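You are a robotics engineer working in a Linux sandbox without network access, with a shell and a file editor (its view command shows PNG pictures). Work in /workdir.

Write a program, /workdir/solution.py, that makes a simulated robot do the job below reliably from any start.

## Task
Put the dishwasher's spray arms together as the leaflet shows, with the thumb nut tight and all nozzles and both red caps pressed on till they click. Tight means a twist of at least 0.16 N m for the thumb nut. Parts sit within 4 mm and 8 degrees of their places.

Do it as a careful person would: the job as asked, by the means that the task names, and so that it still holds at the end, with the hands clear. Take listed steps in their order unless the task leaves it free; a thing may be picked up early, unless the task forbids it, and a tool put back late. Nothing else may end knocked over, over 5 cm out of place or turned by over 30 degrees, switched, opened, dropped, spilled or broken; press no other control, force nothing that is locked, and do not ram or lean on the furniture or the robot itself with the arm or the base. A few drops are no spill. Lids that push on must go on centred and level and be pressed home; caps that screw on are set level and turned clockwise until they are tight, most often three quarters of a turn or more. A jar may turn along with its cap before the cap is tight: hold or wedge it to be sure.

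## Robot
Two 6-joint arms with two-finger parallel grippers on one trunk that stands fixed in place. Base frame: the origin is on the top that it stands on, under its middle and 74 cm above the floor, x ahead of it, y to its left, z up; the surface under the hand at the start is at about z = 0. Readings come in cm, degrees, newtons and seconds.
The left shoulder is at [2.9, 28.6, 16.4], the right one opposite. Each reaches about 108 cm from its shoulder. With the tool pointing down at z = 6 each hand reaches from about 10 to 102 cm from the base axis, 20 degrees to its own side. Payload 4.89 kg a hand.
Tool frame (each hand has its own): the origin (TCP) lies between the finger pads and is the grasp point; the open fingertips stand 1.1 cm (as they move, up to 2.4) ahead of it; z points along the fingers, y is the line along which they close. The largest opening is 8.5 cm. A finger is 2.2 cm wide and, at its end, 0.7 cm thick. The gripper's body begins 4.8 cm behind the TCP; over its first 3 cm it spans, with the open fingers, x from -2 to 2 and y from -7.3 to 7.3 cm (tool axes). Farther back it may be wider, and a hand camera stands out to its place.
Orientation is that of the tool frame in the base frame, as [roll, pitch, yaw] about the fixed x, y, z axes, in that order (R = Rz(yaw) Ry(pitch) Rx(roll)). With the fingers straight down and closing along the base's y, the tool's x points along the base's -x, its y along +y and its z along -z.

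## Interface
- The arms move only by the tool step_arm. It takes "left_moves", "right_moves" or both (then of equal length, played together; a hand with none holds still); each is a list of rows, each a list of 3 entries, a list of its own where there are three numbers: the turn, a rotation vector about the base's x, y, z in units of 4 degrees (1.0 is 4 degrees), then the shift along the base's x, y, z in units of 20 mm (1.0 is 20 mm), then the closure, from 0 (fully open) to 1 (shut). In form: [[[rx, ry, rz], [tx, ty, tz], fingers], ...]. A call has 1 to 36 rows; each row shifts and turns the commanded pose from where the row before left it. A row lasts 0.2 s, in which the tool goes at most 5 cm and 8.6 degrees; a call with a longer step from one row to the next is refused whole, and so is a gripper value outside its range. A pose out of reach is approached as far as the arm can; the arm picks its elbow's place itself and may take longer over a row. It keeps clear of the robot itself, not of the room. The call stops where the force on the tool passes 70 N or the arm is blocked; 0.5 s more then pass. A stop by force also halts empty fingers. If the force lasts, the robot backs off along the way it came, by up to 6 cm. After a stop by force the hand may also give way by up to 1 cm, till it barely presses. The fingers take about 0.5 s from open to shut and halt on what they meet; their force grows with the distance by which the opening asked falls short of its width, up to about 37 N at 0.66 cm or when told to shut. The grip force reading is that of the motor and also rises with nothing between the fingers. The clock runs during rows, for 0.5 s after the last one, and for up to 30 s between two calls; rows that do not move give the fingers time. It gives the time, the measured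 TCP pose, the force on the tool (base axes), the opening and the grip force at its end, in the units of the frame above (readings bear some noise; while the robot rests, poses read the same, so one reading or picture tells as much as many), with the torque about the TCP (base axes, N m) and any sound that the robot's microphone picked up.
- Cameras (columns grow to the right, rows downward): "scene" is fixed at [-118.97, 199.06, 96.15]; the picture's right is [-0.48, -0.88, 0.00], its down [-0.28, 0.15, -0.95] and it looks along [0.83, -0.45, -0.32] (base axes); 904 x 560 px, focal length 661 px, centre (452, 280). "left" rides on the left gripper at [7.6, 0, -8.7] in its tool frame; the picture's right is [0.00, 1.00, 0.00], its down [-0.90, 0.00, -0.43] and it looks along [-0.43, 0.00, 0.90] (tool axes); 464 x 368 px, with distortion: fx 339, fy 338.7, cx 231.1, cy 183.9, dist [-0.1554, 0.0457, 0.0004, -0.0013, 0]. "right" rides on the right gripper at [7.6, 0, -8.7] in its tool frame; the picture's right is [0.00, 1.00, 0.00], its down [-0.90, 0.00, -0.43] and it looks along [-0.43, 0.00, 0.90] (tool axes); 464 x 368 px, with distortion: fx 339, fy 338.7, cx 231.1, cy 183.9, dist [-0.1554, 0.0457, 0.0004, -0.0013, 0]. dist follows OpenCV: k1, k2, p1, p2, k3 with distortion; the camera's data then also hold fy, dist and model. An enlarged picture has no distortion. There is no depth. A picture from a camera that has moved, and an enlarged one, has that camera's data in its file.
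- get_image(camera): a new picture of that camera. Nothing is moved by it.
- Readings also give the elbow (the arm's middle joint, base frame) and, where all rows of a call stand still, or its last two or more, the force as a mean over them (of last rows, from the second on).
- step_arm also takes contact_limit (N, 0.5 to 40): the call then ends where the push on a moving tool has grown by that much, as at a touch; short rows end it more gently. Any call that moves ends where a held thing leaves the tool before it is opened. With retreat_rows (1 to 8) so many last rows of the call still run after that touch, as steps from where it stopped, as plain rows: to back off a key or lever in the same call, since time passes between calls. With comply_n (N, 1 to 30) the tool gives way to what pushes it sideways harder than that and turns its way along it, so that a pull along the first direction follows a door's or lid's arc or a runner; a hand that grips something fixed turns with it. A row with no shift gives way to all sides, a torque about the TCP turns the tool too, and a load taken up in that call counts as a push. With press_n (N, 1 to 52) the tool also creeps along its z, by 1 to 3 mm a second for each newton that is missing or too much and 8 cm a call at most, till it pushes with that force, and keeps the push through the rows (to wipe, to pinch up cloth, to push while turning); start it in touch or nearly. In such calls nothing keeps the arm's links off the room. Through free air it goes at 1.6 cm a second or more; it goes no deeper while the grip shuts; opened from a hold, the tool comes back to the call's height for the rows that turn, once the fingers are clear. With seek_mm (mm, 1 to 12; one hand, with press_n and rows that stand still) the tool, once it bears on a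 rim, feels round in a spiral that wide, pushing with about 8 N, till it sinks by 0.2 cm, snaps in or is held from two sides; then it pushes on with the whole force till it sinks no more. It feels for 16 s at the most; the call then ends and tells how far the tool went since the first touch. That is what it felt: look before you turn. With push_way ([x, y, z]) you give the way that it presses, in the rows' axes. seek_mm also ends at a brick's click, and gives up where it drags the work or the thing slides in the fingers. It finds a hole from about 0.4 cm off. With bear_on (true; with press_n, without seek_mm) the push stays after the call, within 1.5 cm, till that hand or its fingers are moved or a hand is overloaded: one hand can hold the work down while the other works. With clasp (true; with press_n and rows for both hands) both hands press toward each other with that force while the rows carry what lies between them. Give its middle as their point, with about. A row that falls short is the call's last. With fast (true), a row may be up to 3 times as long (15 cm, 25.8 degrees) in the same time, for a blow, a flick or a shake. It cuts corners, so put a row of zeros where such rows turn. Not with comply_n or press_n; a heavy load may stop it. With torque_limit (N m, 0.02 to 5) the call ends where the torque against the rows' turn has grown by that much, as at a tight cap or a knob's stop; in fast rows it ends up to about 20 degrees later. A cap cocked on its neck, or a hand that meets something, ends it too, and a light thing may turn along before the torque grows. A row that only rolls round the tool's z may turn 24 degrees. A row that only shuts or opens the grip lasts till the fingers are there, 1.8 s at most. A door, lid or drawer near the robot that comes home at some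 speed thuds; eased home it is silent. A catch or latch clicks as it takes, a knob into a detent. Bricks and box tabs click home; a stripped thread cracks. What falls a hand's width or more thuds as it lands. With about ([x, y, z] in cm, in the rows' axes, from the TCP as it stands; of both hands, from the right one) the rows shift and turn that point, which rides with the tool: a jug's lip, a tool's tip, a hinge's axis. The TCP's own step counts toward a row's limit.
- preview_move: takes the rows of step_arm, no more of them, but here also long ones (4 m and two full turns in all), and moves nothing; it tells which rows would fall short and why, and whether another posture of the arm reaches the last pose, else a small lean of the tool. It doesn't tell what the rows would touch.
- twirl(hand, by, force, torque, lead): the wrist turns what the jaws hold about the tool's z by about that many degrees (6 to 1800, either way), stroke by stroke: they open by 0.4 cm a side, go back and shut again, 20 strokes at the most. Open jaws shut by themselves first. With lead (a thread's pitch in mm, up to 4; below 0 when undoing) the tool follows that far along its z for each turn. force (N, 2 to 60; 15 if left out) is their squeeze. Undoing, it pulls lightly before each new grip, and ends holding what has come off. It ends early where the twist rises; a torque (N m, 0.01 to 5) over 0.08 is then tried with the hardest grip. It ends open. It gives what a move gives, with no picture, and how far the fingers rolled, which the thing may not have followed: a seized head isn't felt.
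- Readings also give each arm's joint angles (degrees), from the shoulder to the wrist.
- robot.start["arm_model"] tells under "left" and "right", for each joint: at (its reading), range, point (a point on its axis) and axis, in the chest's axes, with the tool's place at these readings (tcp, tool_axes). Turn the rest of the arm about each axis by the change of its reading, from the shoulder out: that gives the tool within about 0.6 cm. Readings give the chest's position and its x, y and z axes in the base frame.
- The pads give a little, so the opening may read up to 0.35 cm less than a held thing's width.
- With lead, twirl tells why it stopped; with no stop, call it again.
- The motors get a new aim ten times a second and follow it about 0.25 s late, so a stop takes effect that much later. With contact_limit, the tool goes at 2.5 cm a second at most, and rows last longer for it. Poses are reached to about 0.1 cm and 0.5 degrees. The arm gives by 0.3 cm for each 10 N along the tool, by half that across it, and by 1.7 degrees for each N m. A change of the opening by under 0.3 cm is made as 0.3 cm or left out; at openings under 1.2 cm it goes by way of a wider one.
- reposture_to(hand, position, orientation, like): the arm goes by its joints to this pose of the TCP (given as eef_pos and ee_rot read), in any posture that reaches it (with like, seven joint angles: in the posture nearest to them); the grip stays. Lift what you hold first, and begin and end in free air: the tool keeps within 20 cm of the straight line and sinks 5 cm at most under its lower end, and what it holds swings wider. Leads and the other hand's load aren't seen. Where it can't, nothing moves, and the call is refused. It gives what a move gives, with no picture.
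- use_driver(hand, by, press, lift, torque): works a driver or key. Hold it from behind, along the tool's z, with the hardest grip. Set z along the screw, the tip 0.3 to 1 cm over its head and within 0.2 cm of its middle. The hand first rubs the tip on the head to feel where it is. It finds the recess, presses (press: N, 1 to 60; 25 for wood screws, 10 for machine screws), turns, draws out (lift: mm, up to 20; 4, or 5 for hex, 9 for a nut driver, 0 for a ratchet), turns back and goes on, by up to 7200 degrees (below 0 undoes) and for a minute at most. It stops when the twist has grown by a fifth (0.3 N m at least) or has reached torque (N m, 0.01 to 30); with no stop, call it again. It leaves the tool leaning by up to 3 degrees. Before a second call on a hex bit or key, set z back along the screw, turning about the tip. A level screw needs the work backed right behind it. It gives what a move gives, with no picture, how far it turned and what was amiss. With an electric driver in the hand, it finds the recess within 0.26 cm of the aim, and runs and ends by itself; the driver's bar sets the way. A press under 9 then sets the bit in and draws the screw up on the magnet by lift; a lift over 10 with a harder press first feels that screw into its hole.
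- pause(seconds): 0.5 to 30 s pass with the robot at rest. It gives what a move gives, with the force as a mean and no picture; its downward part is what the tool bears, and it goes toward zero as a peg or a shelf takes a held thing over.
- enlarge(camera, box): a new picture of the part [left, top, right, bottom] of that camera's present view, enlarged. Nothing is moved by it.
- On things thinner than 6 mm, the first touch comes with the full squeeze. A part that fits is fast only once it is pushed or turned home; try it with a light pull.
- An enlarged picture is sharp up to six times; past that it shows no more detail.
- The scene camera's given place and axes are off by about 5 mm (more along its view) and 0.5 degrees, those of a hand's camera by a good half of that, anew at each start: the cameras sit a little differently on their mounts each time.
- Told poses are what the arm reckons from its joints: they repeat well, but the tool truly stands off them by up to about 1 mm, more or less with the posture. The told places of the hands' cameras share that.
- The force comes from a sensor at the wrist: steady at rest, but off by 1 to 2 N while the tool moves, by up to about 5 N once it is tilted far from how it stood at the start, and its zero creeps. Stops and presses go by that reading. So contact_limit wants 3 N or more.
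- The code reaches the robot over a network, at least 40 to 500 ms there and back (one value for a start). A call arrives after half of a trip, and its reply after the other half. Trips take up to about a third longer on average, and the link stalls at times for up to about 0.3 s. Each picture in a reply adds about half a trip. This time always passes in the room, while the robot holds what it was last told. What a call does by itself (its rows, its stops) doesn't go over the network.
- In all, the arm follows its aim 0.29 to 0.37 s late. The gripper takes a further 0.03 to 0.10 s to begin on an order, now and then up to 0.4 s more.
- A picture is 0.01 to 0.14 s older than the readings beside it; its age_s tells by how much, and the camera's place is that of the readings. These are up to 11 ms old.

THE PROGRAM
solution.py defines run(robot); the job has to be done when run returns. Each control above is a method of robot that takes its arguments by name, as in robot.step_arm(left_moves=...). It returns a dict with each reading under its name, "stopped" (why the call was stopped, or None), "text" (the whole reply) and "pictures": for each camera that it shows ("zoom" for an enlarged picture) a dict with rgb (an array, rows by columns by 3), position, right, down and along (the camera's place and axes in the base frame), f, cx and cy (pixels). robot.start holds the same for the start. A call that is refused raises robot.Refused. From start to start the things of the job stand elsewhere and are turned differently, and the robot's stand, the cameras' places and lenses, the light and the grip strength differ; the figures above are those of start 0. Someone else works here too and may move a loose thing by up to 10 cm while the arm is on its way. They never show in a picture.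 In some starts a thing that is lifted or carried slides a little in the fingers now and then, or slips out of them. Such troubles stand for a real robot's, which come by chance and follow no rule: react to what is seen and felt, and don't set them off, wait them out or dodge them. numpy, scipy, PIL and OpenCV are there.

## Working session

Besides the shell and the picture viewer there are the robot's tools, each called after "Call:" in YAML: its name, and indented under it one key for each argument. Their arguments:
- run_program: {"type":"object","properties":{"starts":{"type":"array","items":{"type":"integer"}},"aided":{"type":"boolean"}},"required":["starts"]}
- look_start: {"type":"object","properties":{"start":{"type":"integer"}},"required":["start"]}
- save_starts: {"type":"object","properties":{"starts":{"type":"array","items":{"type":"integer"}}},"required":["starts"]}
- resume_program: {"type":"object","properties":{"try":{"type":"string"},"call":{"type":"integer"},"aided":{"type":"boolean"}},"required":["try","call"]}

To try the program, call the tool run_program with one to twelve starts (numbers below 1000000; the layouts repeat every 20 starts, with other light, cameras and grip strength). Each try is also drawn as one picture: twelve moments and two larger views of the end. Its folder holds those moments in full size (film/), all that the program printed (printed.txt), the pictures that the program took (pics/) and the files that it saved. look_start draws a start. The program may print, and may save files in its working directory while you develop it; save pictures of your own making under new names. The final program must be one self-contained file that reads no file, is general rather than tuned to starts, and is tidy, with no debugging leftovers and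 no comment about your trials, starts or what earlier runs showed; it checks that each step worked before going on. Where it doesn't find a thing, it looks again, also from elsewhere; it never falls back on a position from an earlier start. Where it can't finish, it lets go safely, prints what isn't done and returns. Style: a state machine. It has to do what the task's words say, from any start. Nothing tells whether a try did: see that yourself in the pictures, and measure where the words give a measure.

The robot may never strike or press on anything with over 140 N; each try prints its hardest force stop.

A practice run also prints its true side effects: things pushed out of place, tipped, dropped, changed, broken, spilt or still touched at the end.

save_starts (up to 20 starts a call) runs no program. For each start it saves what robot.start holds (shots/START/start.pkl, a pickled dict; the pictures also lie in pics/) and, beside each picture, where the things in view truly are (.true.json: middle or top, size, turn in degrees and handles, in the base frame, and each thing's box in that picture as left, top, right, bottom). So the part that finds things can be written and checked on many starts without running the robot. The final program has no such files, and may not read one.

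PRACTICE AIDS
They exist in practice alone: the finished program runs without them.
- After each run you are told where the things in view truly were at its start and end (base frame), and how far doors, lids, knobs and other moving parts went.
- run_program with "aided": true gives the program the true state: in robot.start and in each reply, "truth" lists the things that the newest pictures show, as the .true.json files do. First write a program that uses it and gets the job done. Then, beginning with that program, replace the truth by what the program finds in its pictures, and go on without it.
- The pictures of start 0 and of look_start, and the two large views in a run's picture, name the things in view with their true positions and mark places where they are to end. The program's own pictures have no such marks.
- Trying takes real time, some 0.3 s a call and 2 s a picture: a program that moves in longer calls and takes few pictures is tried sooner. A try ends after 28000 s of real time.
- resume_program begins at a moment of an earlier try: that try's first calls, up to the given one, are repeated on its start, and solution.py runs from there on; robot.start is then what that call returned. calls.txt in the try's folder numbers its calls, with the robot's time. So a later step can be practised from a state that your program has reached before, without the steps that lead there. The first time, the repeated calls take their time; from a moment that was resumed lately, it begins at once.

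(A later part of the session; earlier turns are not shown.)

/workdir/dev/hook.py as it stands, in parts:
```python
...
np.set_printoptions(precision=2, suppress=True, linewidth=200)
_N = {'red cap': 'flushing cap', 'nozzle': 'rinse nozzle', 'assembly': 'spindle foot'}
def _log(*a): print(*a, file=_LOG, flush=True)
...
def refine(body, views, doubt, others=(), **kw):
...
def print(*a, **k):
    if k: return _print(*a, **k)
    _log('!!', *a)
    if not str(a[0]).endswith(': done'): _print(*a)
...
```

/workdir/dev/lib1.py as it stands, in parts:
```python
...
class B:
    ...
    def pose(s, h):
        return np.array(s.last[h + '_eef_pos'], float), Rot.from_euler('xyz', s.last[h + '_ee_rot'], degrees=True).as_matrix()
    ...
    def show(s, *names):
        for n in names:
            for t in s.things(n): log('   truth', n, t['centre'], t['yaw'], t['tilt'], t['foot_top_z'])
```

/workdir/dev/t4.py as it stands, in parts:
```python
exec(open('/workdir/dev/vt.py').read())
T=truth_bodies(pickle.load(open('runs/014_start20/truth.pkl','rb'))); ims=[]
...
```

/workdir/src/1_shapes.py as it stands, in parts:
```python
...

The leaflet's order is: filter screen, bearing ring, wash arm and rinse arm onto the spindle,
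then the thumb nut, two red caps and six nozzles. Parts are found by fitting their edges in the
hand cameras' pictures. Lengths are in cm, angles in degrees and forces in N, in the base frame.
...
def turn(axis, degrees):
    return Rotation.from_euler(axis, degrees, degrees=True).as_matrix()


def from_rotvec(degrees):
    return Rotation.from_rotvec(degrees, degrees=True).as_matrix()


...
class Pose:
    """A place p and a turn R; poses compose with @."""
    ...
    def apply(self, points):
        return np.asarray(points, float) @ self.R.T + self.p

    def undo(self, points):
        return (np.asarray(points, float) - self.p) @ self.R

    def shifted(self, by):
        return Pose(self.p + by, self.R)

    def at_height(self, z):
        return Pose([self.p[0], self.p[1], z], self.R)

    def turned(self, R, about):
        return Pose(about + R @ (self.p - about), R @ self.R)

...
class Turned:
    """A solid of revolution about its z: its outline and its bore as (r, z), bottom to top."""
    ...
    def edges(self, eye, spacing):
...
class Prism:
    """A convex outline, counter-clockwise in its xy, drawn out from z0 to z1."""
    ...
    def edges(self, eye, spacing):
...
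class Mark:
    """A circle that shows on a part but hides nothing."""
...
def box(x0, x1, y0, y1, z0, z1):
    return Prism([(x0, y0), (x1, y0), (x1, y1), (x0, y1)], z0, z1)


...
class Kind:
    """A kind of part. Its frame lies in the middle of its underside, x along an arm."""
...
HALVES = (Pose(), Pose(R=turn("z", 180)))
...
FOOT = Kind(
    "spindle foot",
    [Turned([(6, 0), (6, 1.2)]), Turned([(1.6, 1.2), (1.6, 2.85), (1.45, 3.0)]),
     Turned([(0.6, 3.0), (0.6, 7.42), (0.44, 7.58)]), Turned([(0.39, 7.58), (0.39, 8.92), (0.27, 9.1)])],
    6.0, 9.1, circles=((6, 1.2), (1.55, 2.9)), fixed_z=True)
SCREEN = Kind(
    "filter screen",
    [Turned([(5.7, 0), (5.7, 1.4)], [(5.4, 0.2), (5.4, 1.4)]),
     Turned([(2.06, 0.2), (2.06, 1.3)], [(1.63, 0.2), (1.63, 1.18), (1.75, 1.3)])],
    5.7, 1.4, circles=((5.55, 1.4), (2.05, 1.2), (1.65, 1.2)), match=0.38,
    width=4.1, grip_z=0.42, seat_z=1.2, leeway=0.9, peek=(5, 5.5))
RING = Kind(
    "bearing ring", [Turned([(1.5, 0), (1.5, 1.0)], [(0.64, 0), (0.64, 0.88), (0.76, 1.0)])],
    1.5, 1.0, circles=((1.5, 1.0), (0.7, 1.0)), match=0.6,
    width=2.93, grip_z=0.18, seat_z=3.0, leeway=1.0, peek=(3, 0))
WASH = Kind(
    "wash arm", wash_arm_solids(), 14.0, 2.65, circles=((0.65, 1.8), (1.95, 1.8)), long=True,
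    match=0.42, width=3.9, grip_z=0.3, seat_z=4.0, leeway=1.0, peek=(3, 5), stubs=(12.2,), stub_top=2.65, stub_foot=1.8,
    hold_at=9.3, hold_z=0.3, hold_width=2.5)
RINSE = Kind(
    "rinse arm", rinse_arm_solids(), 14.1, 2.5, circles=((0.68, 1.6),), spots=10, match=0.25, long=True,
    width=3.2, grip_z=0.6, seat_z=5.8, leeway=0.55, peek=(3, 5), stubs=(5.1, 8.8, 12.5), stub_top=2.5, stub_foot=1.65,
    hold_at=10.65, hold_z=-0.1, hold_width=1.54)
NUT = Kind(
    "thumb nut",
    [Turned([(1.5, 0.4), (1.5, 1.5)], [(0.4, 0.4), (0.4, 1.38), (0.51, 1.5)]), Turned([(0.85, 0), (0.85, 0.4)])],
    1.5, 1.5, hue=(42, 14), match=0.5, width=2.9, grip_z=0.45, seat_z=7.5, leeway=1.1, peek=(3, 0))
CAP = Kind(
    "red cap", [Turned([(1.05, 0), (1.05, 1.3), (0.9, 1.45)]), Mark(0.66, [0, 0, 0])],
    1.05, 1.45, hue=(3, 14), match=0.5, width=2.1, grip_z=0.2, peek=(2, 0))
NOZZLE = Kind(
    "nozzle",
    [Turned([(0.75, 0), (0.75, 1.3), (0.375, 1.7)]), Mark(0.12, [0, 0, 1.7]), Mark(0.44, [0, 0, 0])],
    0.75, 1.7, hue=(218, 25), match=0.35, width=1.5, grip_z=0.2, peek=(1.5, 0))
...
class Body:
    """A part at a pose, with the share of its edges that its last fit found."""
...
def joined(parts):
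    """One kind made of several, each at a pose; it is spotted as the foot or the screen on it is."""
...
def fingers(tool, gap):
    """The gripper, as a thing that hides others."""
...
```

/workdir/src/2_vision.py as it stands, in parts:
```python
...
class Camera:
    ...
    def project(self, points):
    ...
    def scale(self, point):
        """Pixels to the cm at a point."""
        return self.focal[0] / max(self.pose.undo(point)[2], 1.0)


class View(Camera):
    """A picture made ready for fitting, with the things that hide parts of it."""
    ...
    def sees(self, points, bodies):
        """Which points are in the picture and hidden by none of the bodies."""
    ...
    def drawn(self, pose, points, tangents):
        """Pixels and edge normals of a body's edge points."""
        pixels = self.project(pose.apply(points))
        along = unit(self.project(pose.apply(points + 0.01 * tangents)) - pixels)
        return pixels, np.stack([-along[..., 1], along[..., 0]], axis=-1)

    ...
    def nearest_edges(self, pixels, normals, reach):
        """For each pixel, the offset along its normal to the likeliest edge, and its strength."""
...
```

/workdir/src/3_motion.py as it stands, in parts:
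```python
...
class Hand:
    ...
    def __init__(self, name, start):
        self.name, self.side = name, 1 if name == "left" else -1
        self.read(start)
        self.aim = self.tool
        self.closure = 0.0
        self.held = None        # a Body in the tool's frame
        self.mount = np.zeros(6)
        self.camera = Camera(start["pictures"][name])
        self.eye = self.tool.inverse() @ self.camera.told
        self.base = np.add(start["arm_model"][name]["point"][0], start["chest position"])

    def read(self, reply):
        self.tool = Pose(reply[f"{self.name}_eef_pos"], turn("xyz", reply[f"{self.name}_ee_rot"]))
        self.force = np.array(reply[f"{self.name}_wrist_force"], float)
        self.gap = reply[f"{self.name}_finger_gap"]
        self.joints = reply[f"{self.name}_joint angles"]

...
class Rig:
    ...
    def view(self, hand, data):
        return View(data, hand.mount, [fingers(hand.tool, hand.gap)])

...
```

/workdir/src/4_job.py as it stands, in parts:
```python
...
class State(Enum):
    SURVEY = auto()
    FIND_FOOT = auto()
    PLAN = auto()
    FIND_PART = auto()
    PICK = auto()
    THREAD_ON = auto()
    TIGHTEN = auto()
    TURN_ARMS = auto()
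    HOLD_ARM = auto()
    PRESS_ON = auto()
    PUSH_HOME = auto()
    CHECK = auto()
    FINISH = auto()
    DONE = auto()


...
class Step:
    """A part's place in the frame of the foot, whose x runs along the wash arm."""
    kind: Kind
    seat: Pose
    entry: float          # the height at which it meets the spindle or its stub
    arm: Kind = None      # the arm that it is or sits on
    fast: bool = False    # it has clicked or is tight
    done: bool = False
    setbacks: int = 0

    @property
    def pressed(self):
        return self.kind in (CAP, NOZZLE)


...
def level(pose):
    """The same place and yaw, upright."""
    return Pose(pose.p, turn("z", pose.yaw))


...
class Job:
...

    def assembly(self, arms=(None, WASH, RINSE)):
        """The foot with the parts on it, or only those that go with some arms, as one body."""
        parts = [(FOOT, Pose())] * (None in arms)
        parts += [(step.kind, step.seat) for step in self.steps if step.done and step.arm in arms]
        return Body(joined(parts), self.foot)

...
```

View /tmp/m.png

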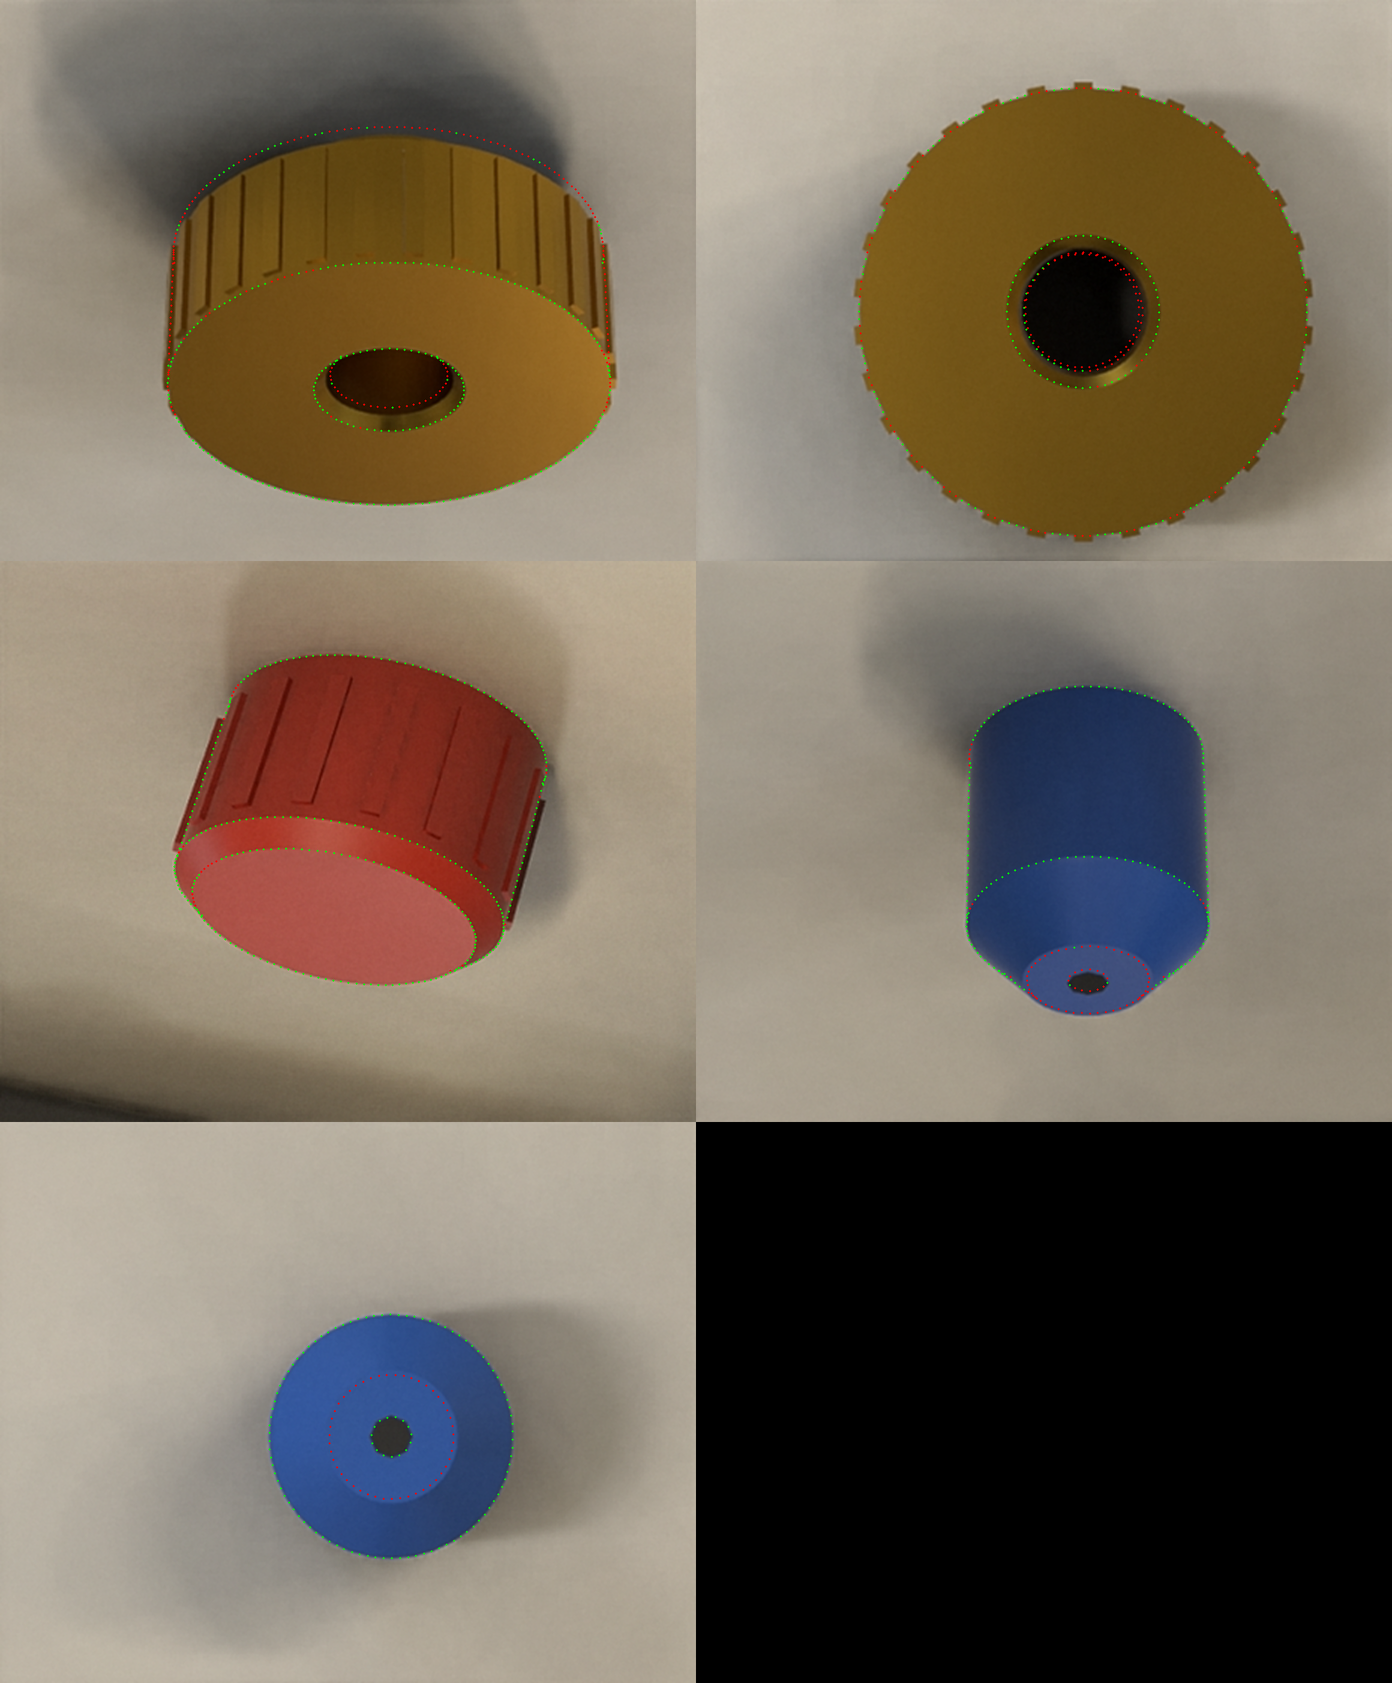

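```bash
cd /workdir && cat > dev/vt.py <<'E'
import pickle, glob, sys, time, numpy as np, cv2
for _f in sorted(glob.glob('/workdir/src/*.py')): exec(open(_f).read())
np.set_printoptions(precision=2,suppress=True,linewidth=200)
NAMES={'spindle foot':FOOT,'filter screen':SCREEN,'bearing ring':RING,'wash arm':WASH,'rinse arm':RINSE,'thumb nut':NUT,'flushing cap':CAP,'rinse nozzle':NOZZLE}
KINDS={k.name:k for k in NAMES.values()}
def toolpose(r,h): return Pose(r[h+'_eef_pos'],Rotation.from_euler('xyz',r[h+'_ee_rot'],degrees=True).as_matrix())
def load(f,mount=np.zeros(6),h=None):
    d=pickle.load(open(f,'rb')); hid=[]
    if 'reading' in d:
        r=d['reading']
        h=min(('left','right'),key=lambda h:np.linalg.norm(np.array(r[h+'_eef_pos'])-d['position']))
        hid=[fingers(toolpose(r,h),r[h+'_finger_gap'])]
    v=View(d,mount,hid); v.hand=h
    return v
def rv(run,n):
    d=pickle.load(open('%s/v%04d.pkl'%(run,n),'rb')); data=d['data']
    data['rgb']=cv2.imdecode(np.frombuffer(data['png'],np.uint8),1)[...,::-1]
    v=View(data,d['mount'],[fingers(Pose(*d['tool']),d['gap'])]); v.d=d; v.tool=Pose(*d['tool']); v.n=n
    return v
def deser(s):
    name,parts,p,R,m=s
    if name=='fingers': return Body(Kind('fingers',[],0,0),Pose(p,R))
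    k=joined([(KINDS[a],Pose(q,Q)) for a,q,Q in parts]) if parts is not None else KINDS[name]
    return Body(k,Pose(p,R),m)
def fits(run): return pickle.load(open(run+'/fits.pkl','rb'))
def truth_bodies(T):
    out={}
    for L in (T.values() if isinstance(T,dict) else [T]):
        for t in (L['things'] if isinstance(L,dict) else L):
            if t['name'] in NAMES:
                k=NAMES[t['name']]
                out[(t['name'],*t['centre'][:2])]=Body(k,Pose([*t['centre'][:2],t['foot_top_z'][0]],turn('z',t['yaw']+(90 if k is RINSE else 0))))
    return list(out.values())
def overlay(v,bodies,sc=2,others=(),text=''):
    im=cv2.resize(v.rgb.astype(np.uint8),None,fx=sc,fy=sc,interpolation=cv2.INTER_CUBIC)
    for b in bodies:
        p,t=v.edges(b,[o for o in list(bodies)+list(others) if o is not b])
        if not len(p): continue
        px,n=v.drawn(b.pose,p,t); m,s=v.nearest_edges(px,n,2)
        for q,mm,ss in zip(px,m,s):
            cv2.circle(im,(int((q[0]+.5)*sc),int((q[1]+.5)*sc)),1 if sc>1.2 else 0,(0,255,0) if abs(mm)<1.3 and ss>.45 else (255,0,0),-1)
    cv2.putText(im,text,(4,16),0,.5,(255,255,0),1)
    return im
def sheet(ims,cols,f='/tmp/m.png'):
    h=max(i.shape[0] for i in ims); w=max(i.shape[1] for i in ims); rows=(len(ims)+cols-1)//cols
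    M=np.zeros((h*rows,w*cols,3),np.uint8)
    for k,i in enumerate(ims): M[(k//cols)*h:(k//cols)*h+i.shape[0],(k%cols)*w:(k%cols)*w+i.shape[1]]=i
    cv2.imwrite(f,M[...,::-1])
E
cat > dev/show.py <<'E'
# show.py run cols scale n1 n2 ...   pictures with their recorded fits
exec(open('/workdir/dev/vt.py').read())
run=sys.argv[1]; ims=[]; F=fits(run)
for n in map(int,sys.argv[4:]):
    v=rv(run,n); f=[x for x in F if x['views']==[n]]
    ims.append(overlay(v,[deser(x['after']) for x in f],float(sys.argv[3]),[deser(o) for x in f[:1] for o in x['others']] if len(f)==1 else (),'%d %s'%(n,v.d['state'])))
sheet(ims,int(sys.argv[2]))
E
cat > dev/dims.py <<'E'
exec(open('/workdir/dev/vt.py').read())
def wash(p):
    solids=[Turned([(p['hub'],0),(p['hub'],1.8)],[(p['bore'],0),(p['bore'],p['bz']),(p['cham'],1.8)])]
    blade=[(1.35,-p['w0']),(p['l0'],-p['w1']),(p['l1'],-p['w2']),(p['l1'],p['w2']),(p['l0'],p['w1']),(1.35,p['w0'])]
    lug=[(p['g0'],1.8),(p['g1'],1.8),(p['g1'],p['gz']),(p['g2'],p['gz']),(p['g0'],p['gz2'])]
    for half in HALVES:
        solids+=[Prism(blade,p['z0'],p['z1'],half,sharp=False),Prism(lug,-p['gw'],p['gw'],half@Pose(R=turn('x',90))),
                 Turned([(p['sr'],p['z1']),(p['sr'],p['sz0']),(p['sr1'],p['sz1'])],pose=half@Pose([p['sx'],0,0])),Mark(p['sm'],half.apply([p['sx'],0,p['sz1']]))]
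    return solids
def rinse(p):
    solids=[box(-p['h'],p['h'],-p['h'],p['h'],0,p['hz']),Mark(p['m'],[0,0,p['hz']])]
    for half in HALVES:
        solids.append(Turned([(p['t'],p['h']),(p['t'],p['l0']),(p['t1'],p['l1'])],pose=half@Pose([0,0,p['tz']],turn('y',90))))
        for r in ('r0','r1','r2'):
            solids.append(Turned([(p['f'],1.3),(p['f'],p['fz']),(p['s'],p['fz']+.001),(p['s'],p['sz0']),(p['s1'],p['sz1'])],pose=half@Pose([p[r],0,0])))
    return solids
MODELS={
'filter screen':(dict(R=5.7,Ri=5.4,H=1.4,fz=.2,c=2.06,cz=1.3,cz0=.2,b=1.63,bz=1.18,b1=1.75),lambda p:[Turned([(p['R'],0),(p['R'],p['H'])],[(p['Ri'],p['fz']),(p['Ri'],p['H'])]),Turned([(p['c'],p['cz0']),(p['c'],p['cz'])],[(p['b'],0.1),(p['b'],p['bz']),(p['b1'],p['cz'])])]),
'bearing ring':(dict(R=1.5,H=1.,b=.65,bz=.89,b1=.76),lambda p:[Turned([(p['R'],0),(p['R'],p['H'])],[(p['b'],0.1),(p['b'],p['bz']),(p['b1'],p['H'])])]),
'thumb nut':(dict(R=1.51,z0=.5,H=1.5,b=.42,bz=1.41,b1=.51),lambda p:[Turned([(p['R'],p['z0']),(p['R'],p['H'])],[(p['b'],.5),(p['b'],p['bz']),(p['b1'],p['H'])]),Turned([(.85,0),(.85,p['z0'])])]),
'red cap':(dict(R=1.05,z=1.3,R1=.9,H=1.45),lambda p:[Turned([(p['R'],0),(p['R'],p['z']),(p['R1'],p['H'])])]),
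'nozzle':(dict(R=.75,z=1.3,R1=.4,H=1.7,m=.12),lambda p:[Turned([(p['R'],0),(p['R'],p['z']),(p['R1'],p['H'])]),Mark(p['m'],[0,0,p['H']])]),
'wash arm':(dict(hub=1.95,bore=.64,bz=1.68,cham=.75,w0=1.38,w1=1.18,w2=.7,l0=13.5,l1=13.98,g0=1.65,g1=2.55,g2=1.9,gz=2.65,gz2=2.4,gw=1.08,z0=.08,z1=1.72,sr=.6,sz0=2.55,sr1=.48,sz1=2.65,sx=12.2,sm=.38),wash),
'rinse arm':(dict(h=1.6,hz=1.6,m=.7,t=.77,l0=13.98,t1=.64,l1=14.1,tz=.8,r0=5.1,r1=8.8,r2=12.5,f=.65,fz=1.65,s=.375,sz0=2.38,s1=.26,sz1=2.5),rinse),
'spindle foot':(dict(R=6,H=1.2,b=1.6,bz=2.85,b1=1.45,bz1=3.,s=.6,sz=7.42,s1=.44,sz1=7.58,t=.39,tz=8.92,t1=.27,tz1=9.1),lambda p:[Turned([(p['R'],0),(p['R'],p['H'])]),Turned([(p['b'],p['H']),(p['b'],p['bz']),(p['b1'],p['bz1'])]),Turned([(p['s'],p['bz1']),(p['s'],p['sz']),(p['s1'],p['sz1'])]),Turned([(p['t'],p['sz1']),(p['t'],p['tz']),(p['t1'],p['tz1'])])]),
}
def alledges(solids,pose,view,sp):
    P,T=[],[]
    for s in solids:
        for a,t in s.edges((pose@s.pose).undo(view.pose.p),sp): P.append(s.pose.apply(a)); T.append(t@s.pose.R.T)
    return np.vstack(P),np.vstack(T)
def fit(name,obs):
    p,f=MODELS[name]; p=dict(p); p0=dict(p); keys=list(p); K=KINDS[name]; n=len(keys)
    for it,reach in enumerate((4,3,3,2,2,2)):
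        kind=Kind(name,f(p),K.radius,K.height,long=K.long)
        A=np.zeros((n,n)); g=np.zeros(n); ms=[]
        for o in obs:
            v=o['v']; b=refine(Body(kind,o['pose']),[v],(1,1,o['z'],o['t'],o['t'],3*K.long),o['others'],reaches=(3,2)); ms.append(b.match)
            if o['z']: b.pose=b.pose if abs(b.pose.p[2]-o['z0'])<2.5*o['z'] else b.pose.at_height(o['z0'])
            o['pose']=b.pose
            sp=max(3.5/v.scale(b.middle),.05)
            P,T=alledges(kind.solids,b.pose,v,sp); seen=v.sees(b.pose.apply(P),[b]+o['others'])
            px,nr=v.drawn(b.pose,P[seen],T[seen]); m,s=v.nearest_edges(px,nr,reach)
            J=[]
            for k in keys:
                for e in (1e-4,-1e-4):
                    q=dict(p); q[k]+=e; Q,_=alledges(f(q),b.pose,v,sp)
                    if len(Q)==len(P): break
                J.append(np.sum((v.project(b.pose.apply(Q[seen]))-px)*nr,1)/e if len(Q)==len(P) else 0*m)
            for k in range(6):
                c=np.eye(6)[k]*1e-3; ps=b.pose.turned(from_rotvec(c[3:]),b.middle).shifted(c[:3])
                J.append(np.sum((v.project(ps.apply(P[seen]))-px)*nr,1)/1e-3)
            J=np.array(J).T; w=.1*s**2/(1+(m/(.4*reach))**2)
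            H=J.T@(J*w[:,None]); h=J.T@(w*m); d=np.array([1,1,max(o['z'],1e-3),max(o['t'],1e-2),max(o['t'],1e-2),3])
            H[n:,n:]+=np.diag(d**-2.); h[n+2]-=(b.pose.p[2]-o['z0'])/d[2]**2
            S=np.linalg.solve(H[n:,n:],np.c_[H[n:,:n],h[n:]])
            A+=H[:n,:n]-H[:n,n:]@S[:,:n]; g+=h[:n]-H[:n,n:]@S[:,n]
        A+=np.eye(n)/.04**2; g-=np.array([p[k]-p0[k] for k in keys])/.04**2
        for k,d in zip(keys,np.linalg.solve(A,g)): p[k]+=d
    sd=np.sqrt(np.diag(np.linalg.inv(A)))
    print(name,len(obs),'match %.2f'%np.mean(ms),' '.join('%s=%.3f%s'%(k,p[k],'?' if s>.015 else '') for k,s in zip(keys,sd)))
obs={k:[] for k in MODELS}
for run in sorted(sum([glob.glob(a) for a in sys.argv[2:]],[])):
    for x in fits(run):
        if len(x['views'])>1 or x['after'][4]<.4: continue
        name=x['after'][0]
        if name=='assembly':
            if len(x['after'][1])>1 or x['state']=='CHECK': continue
            name='spindle foot'
        if sys.argv[1]!='all' and name.split()[-1] not in sys.argv[1] and name.split()[0] not in sys.argv[1]: continue
        b=deser(x['after']); v=rv(run,x['views'][0]); others=[deser(o) for o in x['others']]
        tr=[t for t in v.d['truth'] if NAMES.get(t['name']) is KINDS[name]]
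        if not tr: continue
        t=min(tr,key=lambda t:np.linalg.norm(t['centre']-b.middle)); z0=t['foot_top_z'][0]
        held=x['state'] in('THREAD_ON','PRESS_ON') and name!='spindle foot'
        obs[name].append(dict(v=v,pose=(b.pose if held and b.kind.long else level(b.pose)).at_height(z0),z0=z0,z=.07,t=.5 if held else 0,others=others))
for k in obs:
    if obs[k]: fit(k,obs[k])
E
python dev/dims.py all 'runs/015*'; python dev/show.py runs/015_start41 4 1 39 40 57 58 74 75 92 93 109 110 143 99
```

```text
filter screen 17 match 0.76 R=5.683 Ri=5.375 H=1.411 fz=0.115? c=2.093 cz=1.332? cz0=0.251? b=1.675 bz=1.179? b1=1.756
bearing ring 12 match 0.86 R=1.502 H=0.999 b=0.655 bz=0.898 b1=0.757
thumb nut 18 match 0.50 R=1.489 z0=0.488? H=1.499? b=0.434 bz=1.411? b1=0.512
wash arm 12 match 0.77 hub=1.990 bore=0.659 bz=1.696? cham=0.727 w0=1.364 w1=1.173 w2=0.696? l0=13.496? l1=13.972? g0=1.689 g1=2.616 g2=1.897 gz=2.620 gz2=2.321? gw=1.085 z0=0.080? z1=1.716? sr=0.579? sz0=2.544? sr1=0.451? sz1=2.673? sx=12.231? sm=0.382?
rinse arm 13 match 0.71 h=1.560 hz=1.571? m=0.688 t=0.760 l0=13.979? t1=0.640? l1=14.100? tz=0.803? r0=4.989 r1=8.751? r2=12.503? f=0.640 fz=1.670? s=0.356 sz0=2.359? s1=0.251 sz1=2.478?
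spindle foot 12 match 0.72 R=5.966 H=1.215? b=1.601 bz=2.852? b1=1.434 bz1=2.981? s=0.592 sz=7.411? s1=0.404? sz1=7.590? t=0.398 tz=8.930? t1=0.286? tz1=9.099?
```

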